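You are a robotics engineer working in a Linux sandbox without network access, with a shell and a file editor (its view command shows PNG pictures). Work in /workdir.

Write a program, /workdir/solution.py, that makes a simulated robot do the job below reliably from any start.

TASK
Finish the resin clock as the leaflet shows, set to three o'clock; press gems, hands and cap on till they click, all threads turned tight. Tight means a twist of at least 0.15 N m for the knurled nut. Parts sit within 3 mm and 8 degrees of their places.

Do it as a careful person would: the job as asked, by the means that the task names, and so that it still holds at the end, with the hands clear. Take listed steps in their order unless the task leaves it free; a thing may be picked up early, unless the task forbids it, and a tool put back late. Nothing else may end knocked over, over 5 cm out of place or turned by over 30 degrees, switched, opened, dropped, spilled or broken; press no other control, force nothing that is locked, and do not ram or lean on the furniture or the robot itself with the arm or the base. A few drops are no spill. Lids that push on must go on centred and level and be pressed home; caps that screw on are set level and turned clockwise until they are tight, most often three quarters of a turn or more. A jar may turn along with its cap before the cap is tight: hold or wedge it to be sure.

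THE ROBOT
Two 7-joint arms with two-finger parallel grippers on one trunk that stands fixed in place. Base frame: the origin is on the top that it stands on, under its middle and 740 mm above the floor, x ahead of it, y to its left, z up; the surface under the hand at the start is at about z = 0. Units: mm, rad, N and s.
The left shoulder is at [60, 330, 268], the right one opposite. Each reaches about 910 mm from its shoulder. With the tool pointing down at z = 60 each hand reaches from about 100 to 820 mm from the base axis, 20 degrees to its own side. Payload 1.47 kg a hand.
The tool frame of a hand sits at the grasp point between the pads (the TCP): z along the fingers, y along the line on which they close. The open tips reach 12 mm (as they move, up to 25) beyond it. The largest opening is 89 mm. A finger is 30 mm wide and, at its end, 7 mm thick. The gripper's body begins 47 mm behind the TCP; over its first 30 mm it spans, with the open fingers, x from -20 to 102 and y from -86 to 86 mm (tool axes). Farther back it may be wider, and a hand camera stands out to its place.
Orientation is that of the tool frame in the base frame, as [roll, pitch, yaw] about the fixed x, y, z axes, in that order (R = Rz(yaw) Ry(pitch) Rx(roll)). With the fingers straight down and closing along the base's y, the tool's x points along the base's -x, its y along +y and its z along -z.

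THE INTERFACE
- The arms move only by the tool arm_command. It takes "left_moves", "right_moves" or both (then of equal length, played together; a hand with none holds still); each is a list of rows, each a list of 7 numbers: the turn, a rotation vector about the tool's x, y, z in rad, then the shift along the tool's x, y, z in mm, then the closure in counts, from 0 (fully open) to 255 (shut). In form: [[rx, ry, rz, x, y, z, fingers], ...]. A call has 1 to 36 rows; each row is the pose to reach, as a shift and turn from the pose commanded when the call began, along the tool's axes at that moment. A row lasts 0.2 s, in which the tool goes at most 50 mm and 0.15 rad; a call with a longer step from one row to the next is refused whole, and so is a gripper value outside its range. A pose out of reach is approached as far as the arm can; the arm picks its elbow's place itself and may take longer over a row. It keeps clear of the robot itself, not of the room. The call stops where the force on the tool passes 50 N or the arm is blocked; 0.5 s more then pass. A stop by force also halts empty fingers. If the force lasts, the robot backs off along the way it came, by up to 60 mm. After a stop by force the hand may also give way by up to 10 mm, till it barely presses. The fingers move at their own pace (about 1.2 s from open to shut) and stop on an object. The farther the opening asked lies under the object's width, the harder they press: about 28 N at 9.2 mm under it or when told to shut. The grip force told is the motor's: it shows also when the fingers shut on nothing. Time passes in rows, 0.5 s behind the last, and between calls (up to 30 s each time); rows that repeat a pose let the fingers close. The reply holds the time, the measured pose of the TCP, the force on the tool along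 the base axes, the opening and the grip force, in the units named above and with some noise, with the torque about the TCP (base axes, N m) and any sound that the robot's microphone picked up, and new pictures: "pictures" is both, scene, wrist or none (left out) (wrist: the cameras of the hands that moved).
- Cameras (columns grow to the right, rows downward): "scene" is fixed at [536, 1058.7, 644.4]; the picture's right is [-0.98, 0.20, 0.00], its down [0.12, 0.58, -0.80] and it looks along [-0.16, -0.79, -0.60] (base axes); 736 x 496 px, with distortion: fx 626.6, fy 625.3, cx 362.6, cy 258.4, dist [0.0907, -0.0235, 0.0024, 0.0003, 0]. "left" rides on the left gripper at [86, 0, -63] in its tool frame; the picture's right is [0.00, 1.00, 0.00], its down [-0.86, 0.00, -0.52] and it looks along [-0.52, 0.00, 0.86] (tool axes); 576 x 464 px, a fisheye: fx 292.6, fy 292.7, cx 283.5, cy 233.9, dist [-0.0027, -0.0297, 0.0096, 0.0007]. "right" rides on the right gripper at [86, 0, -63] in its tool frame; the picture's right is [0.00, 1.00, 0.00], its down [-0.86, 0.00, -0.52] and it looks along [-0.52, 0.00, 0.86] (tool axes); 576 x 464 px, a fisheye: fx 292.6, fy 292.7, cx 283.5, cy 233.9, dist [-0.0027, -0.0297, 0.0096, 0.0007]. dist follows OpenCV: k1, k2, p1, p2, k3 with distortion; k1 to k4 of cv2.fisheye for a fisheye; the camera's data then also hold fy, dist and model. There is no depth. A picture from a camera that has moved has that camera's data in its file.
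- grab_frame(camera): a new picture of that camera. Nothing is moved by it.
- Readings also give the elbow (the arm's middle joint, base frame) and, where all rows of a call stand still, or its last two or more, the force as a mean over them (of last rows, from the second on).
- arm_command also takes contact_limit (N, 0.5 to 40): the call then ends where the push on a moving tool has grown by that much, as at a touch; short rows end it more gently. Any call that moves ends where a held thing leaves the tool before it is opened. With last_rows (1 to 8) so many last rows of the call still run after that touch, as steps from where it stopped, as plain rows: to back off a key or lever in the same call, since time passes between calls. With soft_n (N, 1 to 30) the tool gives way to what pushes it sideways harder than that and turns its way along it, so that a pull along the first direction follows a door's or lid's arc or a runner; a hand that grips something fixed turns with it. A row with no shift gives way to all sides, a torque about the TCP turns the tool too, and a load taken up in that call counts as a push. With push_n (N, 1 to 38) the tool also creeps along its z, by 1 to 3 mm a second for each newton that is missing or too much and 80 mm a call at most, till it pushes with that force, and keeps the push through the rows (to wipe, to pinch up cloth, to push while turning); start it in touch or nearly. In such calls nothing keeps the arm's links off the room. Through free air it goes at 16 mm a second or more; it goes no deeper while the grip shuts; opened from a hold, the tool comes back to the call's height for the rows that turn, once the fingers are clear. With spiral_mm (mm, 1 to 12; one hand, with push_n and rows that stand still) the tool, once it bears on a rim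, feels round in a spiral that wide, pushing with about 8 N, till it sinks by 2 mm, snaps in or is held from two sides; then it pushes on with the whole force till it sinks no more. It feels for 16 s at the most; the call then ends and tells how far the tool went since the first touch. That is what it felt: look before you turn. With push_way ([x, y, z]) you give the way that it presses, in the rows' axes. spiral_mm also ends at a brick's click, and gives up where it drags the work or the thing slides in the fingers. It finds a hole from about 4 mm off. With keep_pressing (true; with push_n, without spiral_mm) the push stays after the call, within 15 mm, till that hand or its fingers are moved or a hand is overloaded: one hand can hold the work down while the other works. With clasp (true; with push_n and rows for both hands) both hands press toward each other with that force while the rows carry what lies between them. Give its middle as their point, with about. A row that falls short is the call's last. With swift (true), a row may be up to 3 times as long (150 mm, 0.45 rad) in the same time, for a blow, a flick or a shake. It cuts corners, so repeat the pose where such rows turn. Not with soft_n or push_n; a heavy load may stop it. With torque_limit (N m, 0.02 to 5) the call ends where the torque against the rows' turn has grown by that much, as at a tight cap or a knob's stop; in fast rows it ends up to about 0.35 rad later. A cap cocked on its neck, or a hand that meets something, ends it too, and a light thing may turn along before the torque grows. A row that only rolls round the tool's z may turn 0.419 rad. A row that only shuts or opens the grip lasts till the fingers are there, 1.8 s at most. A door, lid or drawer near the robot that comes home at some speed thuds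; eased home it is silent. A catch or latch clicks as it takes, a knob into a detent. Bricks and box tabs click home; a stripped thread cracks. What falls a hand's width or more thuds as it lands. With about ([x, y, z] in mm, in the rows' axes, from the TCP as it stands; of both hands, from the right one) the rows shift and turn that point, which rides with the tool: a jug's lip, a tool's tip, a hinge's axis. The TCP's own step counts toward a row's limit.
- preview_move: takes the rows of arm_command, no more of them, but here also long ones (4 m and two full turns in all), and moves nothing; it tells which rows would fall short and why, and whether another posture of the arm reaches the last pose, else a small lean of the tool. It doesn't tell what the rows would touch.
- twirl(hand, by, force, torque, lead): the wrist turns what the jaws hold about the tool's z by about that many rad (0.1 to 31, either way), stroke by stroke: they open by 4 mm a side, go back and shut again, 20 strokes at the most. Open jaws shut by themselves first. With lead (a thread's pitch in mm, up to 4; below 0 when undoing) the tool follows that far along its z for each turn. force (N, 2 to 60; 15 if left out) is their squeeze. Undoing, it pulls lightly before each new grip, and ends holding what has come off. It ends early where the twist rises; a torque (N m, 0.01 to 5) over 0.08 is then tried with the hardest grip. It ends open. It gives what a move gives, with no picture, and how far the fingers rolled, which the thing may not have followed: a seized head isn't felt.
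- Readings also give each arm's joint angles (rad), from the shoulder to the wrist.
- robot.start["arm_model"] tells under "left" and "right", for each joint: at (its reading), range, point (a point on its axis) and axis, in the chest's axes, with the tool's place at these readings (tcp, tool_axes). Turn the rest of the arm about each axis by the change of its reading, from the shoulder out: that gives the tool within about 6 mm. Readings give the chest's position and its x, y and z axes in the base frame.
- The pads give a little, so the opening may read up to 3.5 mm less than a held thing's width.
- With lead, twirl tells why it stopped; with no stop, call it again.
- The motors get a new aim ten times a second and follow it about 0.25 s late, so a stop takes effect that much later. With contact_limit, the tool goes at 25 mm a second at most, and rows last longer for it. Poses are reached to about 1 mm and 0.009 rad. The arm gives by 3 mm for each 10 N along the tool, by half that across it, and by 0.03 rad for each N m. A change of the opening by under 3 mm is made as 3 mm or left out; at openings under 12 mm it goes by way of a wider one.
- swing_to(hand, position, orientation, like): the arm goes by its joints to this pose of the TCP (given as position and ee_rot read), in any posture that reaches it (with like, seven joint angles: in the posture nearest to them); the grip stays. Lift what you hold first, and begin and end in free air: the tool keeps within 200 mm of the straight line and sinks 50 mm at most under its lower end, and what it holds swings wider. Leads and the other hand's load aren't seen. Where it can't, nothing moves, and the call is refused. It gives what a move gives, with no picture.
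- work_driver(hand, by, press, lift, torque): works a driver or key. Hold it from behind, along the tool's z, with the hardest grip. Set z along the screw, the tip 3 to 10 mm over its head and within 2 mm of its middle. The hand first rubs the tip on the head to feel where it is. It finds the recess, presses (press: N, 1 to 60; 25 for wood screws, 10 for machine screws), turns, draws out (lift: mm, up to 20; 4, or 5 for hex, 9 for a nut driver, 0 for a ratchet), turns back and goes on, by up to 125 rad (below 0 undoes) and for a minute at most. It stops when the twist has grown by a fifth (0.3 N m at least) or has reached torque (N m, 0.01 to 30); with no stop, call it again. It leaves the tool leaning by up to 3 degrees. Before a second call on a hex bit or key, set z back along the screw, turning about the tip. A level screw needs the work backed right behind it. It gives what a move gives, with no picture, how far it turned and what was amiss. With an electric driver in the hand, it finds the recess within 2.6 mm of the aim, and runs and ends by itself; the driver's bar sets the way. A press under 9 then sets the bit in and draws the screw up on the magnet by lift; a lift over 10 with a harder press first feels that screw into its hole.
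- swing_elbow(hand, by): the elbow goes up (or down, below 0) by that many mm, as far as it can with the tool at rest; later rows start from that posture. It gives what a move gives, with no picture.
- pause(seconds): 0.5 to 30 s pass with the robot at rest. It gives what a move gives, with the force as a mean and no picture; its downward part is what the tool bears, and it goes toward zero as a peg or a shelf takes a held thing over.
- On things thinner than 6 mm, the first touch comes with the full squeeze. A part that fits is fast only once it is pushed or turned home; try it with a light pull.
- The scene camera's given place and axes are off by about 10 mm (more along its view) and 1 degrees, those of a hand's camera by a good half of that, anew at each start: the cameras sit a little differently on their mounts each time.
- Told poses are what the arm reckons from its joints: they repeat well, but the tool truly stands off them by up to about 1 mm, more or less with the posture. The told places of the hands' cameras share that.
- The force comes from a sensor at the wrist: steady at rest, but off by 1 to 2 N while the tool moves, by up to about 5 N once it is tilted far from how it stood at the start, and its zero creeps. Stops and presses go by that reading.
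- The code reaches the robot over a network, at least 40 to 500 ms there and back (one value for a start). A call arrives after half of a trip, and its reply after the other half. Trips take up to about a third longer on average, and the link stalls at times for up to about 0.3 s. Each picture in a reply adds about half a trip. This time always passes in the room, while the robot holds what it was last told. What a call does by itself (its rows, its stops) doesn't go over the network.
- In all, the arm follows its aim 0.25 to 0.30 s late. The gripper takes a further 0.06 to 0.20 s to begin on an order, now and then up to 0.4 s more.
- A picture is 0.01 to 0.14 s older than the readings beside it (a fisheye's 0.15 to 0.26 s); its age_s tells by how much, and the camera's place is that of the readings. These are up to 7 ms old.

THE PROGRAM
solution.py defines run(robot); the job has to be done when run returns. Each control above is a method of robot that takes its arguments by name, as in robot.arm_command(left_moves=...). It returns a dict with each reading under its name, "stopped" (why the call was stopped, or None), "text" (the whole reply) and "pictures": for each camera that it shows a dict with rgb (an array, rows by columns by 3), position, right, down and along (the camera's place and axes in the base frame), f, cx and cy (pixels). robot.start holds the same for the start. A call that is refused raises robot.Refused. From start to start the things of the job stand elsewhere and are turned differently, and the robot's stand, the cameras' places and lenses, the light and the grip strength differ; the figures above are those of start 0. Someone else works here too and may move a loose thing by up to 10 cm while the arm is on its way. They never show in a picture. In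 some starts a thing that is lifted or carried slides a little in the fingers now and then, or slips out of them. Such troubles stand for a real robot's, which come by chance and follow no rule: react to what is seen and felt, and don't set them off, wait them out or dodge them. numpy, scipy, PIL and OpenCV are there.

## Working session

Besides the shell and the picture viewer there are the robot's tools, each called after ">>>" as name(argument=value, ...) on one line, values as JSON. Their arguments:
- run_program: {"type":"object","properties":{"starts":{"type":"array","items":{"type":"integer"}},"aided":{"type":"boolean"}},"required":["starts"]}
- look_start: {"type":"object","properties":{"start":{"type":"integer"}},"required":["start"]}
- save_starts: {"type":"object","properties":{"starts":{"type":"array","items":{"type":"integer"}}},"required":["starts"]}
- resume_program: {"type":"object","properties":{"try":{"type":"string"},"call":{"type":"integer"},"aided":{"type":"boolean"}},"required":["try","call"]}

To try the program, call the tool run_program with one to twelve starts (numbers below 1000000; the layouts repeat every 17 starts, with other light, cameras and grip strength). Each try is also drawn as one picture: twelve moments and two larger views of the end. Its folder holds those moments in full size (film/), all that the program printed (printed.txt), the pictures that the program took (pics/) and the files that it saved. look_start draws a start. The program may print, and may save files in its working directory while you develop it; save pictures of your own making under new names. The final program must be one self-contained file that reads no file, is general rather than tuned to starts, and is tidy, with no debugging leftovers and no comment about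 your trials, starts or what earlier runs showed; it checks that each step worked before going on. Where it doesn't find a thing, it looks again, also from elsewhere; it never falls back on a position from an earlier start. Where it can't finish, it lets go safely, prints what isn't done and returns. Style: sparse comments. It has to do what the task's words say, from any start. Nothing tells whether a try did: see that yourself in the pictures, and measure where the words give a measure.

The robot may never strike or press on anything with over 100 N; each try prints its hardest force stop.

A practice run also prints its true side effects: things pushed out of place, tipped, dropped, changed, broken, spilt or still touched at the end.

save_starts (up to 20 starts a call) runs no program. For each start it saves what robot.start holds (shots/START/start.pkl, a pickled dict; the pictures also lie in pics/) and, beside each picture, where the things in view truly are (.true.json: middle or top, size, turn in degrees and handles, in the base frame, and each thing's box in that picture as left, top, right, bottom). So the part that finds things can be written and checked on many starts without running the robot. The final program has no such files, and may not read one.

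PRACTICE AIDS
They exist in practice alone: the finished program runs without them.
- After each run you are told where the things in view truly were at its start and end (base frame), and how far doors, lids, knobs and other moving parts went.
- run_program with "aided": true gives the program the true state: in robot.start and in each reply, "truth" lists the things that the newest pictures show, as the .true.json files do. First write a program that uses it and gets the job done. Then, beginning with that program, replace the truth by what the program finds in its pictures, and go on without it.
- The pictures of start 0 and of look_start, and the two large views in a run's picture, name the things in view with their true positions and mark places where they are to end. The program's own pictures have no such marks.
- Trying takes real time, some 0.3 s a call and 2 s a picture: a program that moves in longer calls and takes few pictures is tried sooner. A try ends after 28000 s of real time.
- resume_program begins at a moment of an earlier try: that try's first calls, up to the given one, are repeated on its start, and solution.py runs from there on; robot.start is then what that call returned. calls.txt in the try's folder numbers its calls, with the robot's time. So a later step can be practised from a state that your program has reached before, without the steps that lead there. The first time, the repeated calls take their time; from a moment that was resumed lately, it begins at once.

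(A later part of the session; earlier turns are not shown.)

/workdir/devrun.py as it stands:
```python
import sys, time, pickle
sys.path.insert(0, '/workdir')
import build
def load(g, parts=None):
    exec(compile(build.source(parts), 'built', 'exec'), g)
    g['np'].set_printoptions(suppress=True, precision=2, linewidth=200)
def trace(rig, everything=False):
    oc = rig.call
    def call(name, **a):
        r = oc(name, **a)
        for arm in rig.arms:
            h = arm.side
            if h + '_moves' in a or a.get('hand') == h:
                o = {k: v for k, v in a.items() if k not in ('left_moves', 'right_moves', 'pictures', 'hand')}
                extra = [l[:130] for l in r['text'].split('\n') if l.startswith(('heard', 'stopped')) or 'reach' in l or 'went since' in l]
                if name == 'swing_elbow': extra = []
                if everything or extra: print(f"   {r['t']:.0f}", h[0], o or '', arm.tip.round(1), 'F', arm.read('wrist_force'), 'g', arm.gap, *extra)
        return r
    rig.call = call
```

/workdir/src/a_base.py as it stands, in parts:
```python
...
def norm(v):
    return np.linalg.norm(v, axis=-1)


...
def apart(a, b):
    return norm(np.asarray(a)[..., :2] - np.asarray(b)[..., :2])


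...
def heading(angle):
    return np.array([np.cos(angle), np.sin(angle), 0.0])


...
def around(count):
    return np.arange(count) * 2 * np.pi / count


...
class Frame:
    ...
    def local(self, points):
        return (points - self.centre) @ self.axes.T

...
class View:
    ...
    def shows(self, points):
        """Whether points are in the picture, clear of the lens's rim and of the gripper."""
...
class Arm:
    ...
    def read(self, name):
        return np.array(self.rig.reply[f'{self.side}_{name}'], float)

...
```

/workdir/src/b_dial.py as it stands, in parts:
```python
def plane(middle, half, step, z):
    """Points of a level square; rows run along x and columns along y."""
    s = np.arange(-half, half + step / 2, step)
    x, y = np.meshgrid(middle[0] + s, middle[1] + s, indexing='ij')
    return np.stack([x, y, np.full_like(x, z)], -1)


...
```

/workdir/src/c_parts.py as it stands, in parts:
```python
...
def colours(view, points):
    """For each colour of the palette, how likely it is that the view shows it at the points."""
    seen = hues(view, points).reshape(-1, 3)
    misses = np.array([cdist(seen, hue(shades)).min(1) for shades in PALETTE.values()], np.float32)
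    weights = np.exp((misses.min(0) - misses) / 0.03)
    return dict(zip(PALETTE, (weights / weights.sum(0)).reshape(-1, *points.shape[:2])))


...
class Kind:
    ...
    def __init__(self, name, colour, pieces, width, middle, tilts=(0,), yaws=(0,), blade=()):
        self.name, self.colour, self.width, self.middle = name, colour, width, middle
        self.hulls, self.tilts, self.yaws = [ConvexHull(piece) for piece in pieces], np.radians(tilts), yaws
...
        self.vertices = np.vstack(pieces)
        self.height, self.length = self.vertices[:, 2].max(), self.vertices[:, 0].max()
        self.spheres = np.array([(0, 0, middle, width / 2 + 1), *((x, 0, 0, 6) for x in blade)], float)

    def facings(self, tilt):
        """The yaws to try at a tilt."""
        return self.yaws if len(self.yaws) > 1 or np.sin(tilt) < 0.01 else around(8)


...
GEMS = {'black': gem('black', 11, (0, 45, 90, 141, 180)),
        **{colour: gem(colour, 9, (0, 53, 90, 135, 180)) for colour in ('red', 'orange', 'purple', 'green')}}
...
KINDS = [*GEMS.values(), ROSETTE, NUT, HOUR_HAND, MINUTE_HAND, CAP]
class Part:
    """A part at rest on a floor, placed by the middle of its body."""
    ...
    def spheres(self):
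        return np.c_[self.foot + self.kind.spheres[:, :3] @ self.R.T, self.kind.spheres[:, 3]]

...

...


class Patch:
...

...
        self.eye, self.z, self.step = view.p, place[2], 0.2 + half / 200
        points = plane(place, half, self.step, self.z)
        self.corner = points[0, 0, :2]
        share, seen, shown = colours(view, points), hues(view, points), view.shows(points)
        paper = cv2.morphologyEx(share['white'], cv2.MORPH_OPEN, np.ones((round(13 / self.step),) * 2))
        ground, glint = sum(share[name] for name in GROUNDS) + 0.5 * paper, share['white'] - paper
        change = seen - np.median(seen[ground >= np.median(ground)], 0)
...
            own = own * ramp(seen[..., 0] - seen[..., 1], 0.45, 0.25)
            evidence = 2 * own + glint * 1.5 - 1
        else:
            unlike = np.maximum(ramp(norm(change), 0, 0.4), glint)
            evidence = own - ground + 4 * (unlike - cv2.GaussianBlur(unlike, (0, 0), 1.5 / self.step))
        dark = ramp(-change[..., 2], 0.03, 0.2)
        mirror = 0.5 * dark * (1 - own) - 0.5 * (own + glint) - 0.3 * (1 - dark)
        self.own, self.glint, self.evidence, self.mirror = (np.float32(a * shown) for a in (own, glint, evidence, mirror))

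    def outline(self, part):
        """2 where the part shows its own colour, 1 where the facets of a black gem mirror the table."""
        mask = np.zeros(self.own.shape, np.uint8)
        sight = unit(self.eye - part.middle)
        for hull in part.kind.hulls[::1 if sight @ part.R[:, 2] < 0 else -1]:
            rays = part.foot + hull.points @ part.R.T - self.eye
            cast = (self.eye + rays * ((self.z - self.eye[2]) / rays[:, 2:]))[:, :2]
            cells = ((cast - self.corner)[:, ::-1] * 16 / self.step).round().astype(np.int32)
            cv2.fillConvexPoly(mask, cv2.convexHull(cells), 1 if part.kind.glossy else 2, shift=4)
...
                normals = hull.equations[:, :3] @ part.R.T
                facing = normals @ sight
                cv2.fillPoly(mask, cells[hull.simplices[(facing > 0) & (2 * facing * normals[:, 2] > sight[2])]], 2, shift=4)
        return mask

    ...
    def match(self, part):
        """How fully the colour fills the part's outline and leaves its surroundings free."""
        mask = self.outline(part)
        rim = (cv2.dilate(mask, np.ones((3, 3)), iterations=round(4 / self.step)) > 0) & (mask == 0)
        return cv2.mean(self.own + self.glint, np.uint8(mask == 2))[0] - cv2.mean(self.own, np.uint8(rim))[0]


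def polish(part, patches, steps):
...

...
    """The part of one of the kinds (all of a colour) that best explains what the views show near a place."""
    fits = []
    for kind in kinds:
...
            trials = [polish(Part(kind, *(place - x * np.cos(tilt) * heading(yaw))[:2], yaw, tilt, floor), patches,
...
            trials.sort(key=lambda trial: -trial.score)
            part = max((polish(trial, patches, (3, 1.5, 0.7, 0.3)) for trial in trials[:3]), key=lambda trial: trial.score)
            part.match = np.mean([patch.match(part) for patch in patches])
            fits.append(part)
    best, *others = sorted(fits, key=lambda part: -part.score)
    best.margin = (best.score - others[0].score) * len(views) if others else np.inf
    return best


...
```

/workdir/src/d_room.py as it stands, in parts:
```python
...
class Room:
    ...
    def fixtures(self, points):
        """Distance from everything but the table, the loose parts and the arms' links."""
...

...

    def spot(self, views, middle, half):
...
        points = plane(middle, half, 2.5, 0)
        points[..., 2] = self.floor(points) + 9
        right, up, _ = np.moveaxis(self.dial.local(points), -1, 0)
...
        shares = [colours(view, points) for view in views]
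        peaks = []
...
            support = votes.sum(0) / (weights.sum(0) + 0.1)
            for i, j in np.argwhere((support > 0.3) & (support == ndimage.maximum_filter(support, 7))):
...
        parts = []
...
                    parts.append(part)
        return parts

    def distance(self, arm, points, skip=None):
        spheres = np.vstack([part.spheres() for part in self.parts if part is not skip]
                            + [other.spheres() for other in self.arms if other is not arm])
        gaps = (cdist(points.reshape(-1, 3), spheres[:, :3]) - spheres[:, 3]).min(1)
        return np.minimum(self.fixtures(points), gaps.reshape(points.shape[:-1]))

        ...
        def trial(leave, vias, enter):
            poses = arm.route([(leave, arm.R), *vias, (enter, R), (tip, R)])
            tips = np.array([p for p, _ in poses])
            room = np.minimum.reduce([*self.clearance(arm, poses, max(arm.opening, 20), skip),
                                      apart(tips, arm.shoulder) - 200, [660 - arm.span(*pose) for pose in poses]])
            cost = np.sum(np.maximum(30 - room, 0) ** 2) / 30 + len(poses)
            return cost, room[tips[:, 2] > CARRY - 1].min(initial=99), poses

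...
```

View /workdir/v/sv.png

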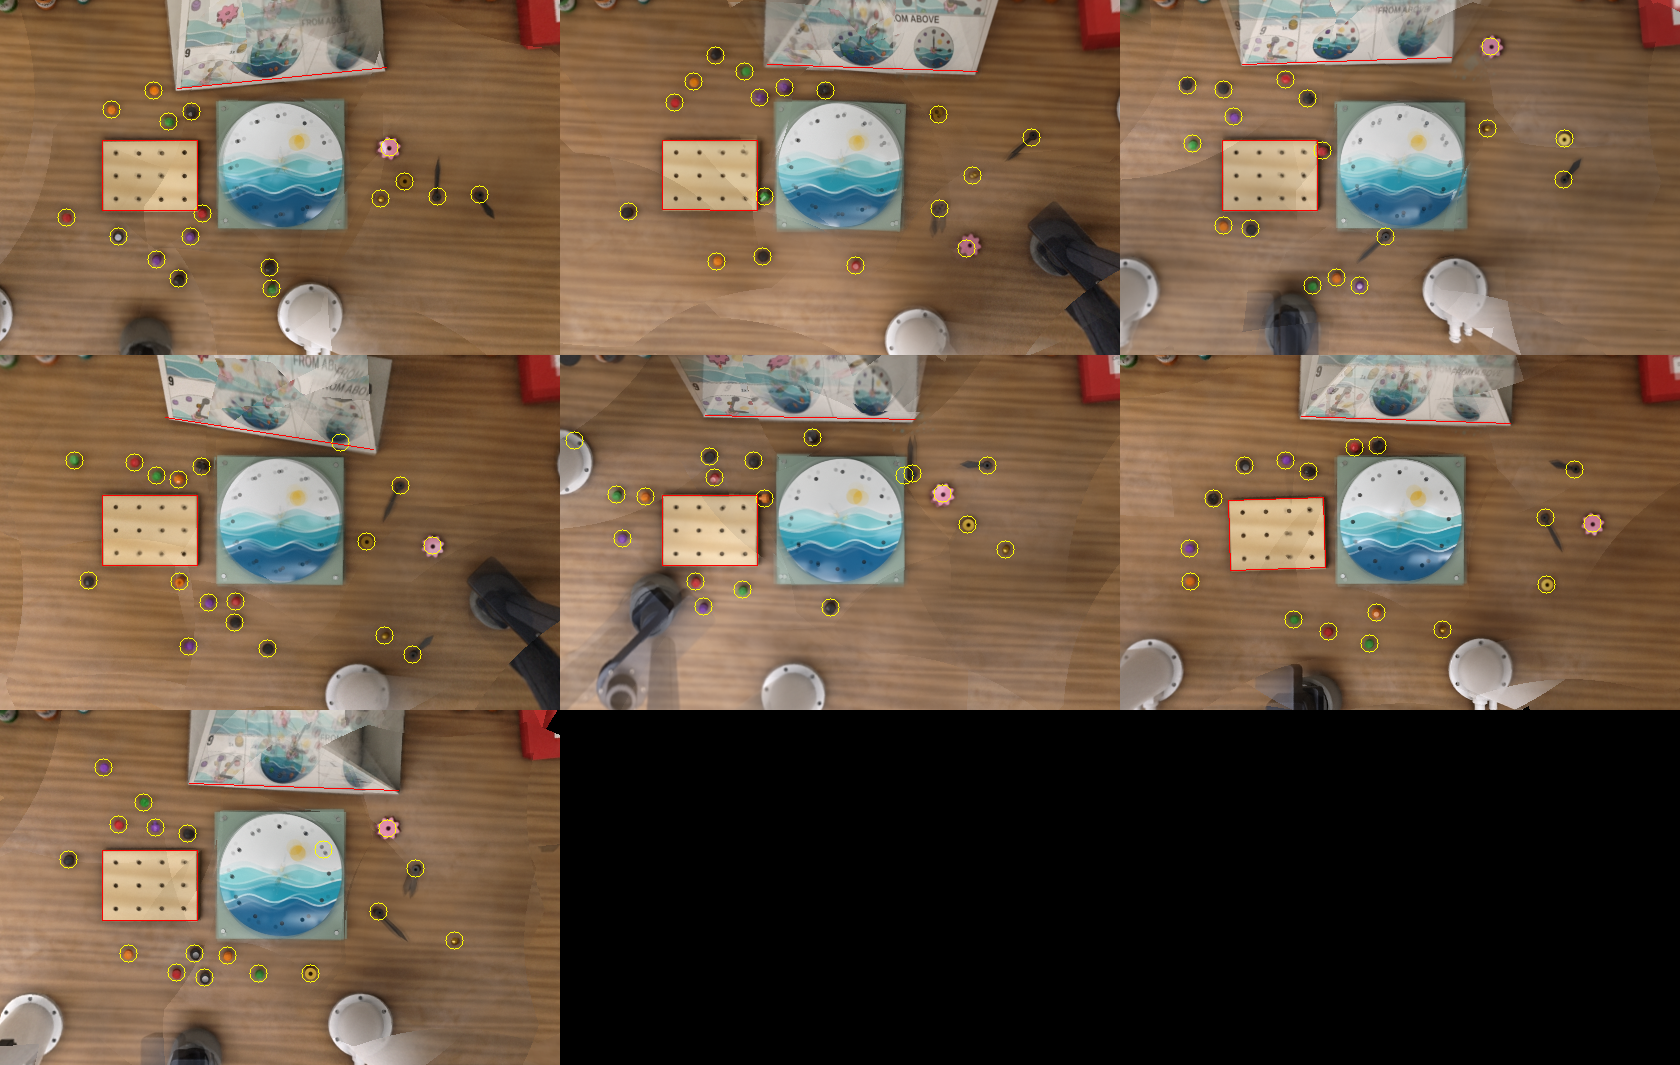

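```bash
cd /workdir; python3 - <<'E'
s=open('src/c_parts.py').read()
s=s.replace('''    """What one view says for and against a colour on a level square."""

    def __init__(self, view, place, half, colour):
        self.eye, self.z, self.step = view.p, place[2], 0.2 + half / 200
''','''    """What one view says for and against a kind of part on a level square."""

    def __init__(self, view, place, kind):
        half = 16 + 1.1 * kind.length
        self.eye, self.z, self.step = view.p, place[2], 0.2 + half / 200
''').replace('''        own = share[colour]
        if colour == 'black':''','''        own = share[kind.colour]
        if kind.glossy:''').replace('''        glossy = part.kind is GEMS['black']
''','').replace("1 if glossy else 2","1 if part.kind.glossy else 2").replace("            if glossy:","            if part.kind.glossy:")
s=s.replace('''        self.vertices = np.vstack(pieces)
''','''        self.glossy = name == 'black gem'
        self.vertices = np.vstack(pieces)
''')
a=s.index('def identify')
s=s[:a]+'''def identify(views, place, kinds, floors, upright=False):
    """The part of one of the kinds (all of a colour) that best explains what the views show near a place."""
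    fits = []
    for kind in kinds:
        patches = [Patch(view, place, kind) for view in views]
        for tilt, floor in itertools.product(kind.tilts[:1 if upright else None], floors):
            trials = [polish(Part(kind, *(place - x * np.cos(tilt) * heading(yaw))[:2], yaw, tilt, floor), patches,
                             () if kind.bladed else (3,)) for yaw in kind.facings(tilt) for x in kind.spheres[:, 0]]
            trials.sort(key=lambda trial: -trial.score)
            part = max((polish(trial, patches, (3, 1.5, 0.7, 0.3)) for trial in trials[:3]), key=lambda trial: trial.score)
            part.match = np.mean([patch.match(part) for patch in patches])
            fits.append(part)
    best, *others = sorted(fits, key=lambda part: -part.score)
    best.margin = (best.score - others[0].score) * len(views) if others else np.inf
    return best


def alike(colour):
    return [kind for kind in KINDS if kind.colour == colour]
'''
s=s.replace("        self.glossy = name == 'black gem'\n","        self.glossy, self.bladed = name == 'black gem', len(blade) > 0\n")
open('src/c_parts.py','w').write(s)

s=open('src/d_room.py').read()
a=s.index('    def spot('); b=s.index('    def distance(')
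s=s[:a]+'''    def floors(self, place):
        """The heights at which the foot of a part near a place could be; a gem may stand in a hole of the holder."""
        levels = set(self.floor(place + 6 * np.array([heading(angle) for angle in around(4)])))
        return levels | {HOLDER_Z - 9} if HOLDER_Z in levels else levels

    def spot(self, views, middle, half):
        """The loose parts that the views show within a square, taken as upright."""
        points = plane(middle, half, 2.5, 0)
        points[..., 2] = self.floor(points) + 9
        right, up, _ = np.moveaxis(self.dial.local(points), -1, 0)
        free = (self.fixtures(points) > 2) & (np.abs(right) < 660) & (up > -420) & (np.hypot(right - 33, up - 47) > 20)
        for part in self.mounted:
            for sphere in part.spheres():
                free &= apart(points, sphere) > sphere[3] + 8
        weights = np.array([view.shows(points) * free * (300 * (view.p[2] - points[..., 2]) / norm(points - view.p) ** 2) ** 2
                            for view in views], np.float32)
        shares = [colours(view, points) for view in views]
        peaks = []
        for colour in sorted({kind.colour for kind in KINDS}):
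            votes = weights * [cv2.blur(share[colour], (5, 5)) for share in shares]
            support = votes.sum(0) / (weights.sum(0) + 0.1)
            for i, j in np.argwhere((support > 0.3) & (support == ndimage.maximum_filter(support, 7))):
                best = [views[k] for k in np.argsort(-votes[:, i, j])[:3] if weights[k, i, j] > 0]
                peaks.append((support[i, j], colour, points[i, j], best))
        parts = []
        for _, colour, place, best in sorted(peaks, key=lambda peak: -peak[0]):
            if best and not any(part.covers(place) for part in parts):
                part = identify(best, place, alike(colour), self.floors(place), upright=True)
                if part.plausible() and not any(other.covers(part.middle) for other in parts):
                    parts.append(part)
        return parts

'''+s[b:]
open('src/d_room.py','w').write(s)
s=open('src/c_parts.py').read()
s=s.replace('''self.kind.spheres[:, 3]]
''','''self.kind.spheres[:, 3]]

    def covers(self, place):
        spheres = self.spheres()
        return np.any(apart(spheres, place) < spheres[:, 3] + 3)

    def plausible(self):
        return self.match > 0.35 and self.score > 0
''')
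open('src/c_parts.py','w').write(s)
E
sed -i "s/ or abs(np.degrees(p.tilt)-t\['tilt'\])>9: print/: print/" t1.py; python3 t1.py
```

```text
020_start16 holder (array([-260.,  -20.]), 0) leaflet (array([  4., 174.]), 6) 17 4s 18s min match 0.58
    extra cap 0 [202. -68.   6.] m 0.75 s 214
021_start0 holder (array([-260.,  -20.]), 0) leaflet (array([ 65., 194.]), -2) 17 4s 22s min match 0.50
    knurled nut 0 [356.0, -21.0, 5.0] -> nut 0 e 7.5 m 0.64 mg 495
    extra cap 0 [265. -20.   6.] m 0.50 s 103
021_start11 holder (array([-260.,  -20.]), 0) leaflet (array([-106.,  208.]), 2) 17 4s 23s min match 0.55
    extra cap 0 [175.  73.   6.] m 0.55 s 138
021_start13 holder (array([-260.,  -20.]), 0) leaflet (array([-21., 173.]), -9) 18 4s 20s min match 0.43
    extra cap 0 [ 209. -232.    6.] m 0.68 s 180
    extra hour hand 0 [123. 155.   4.] m 0.43 s 171
021_start4 holder (array([-260.,  -20.]), 0) leaflet (array([-59., 205.]), -1) 20 4s 27s min match 0.46
    extra cap 0 [331. -58.   6.] m 0.61 s 164
    extra minute hand 0 [719.  -8.   4.] m 0.59 s 679
    extra black gem 0 [-519.  155.   12.] m 0.52 s 66
    extra hour hand 0 [125. 128.  24.] m 0.46 s 82
021_start5 holder (array([-246.,  -28.]), 2) leaflet (array([ 12., 200.]), -2) 17 4s 21s min match 0.56
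    extra cap 0 [  85. -219.    6.] m 0.56 s 161
021_start6 holder (array([-260.,  -20.]), 0) leaflet (array([ 28., 176.]), -2) 17 4s 21s min match 0.60
    extra cap 0 [ 348. -131.    6.] m 0.63 s 164
```

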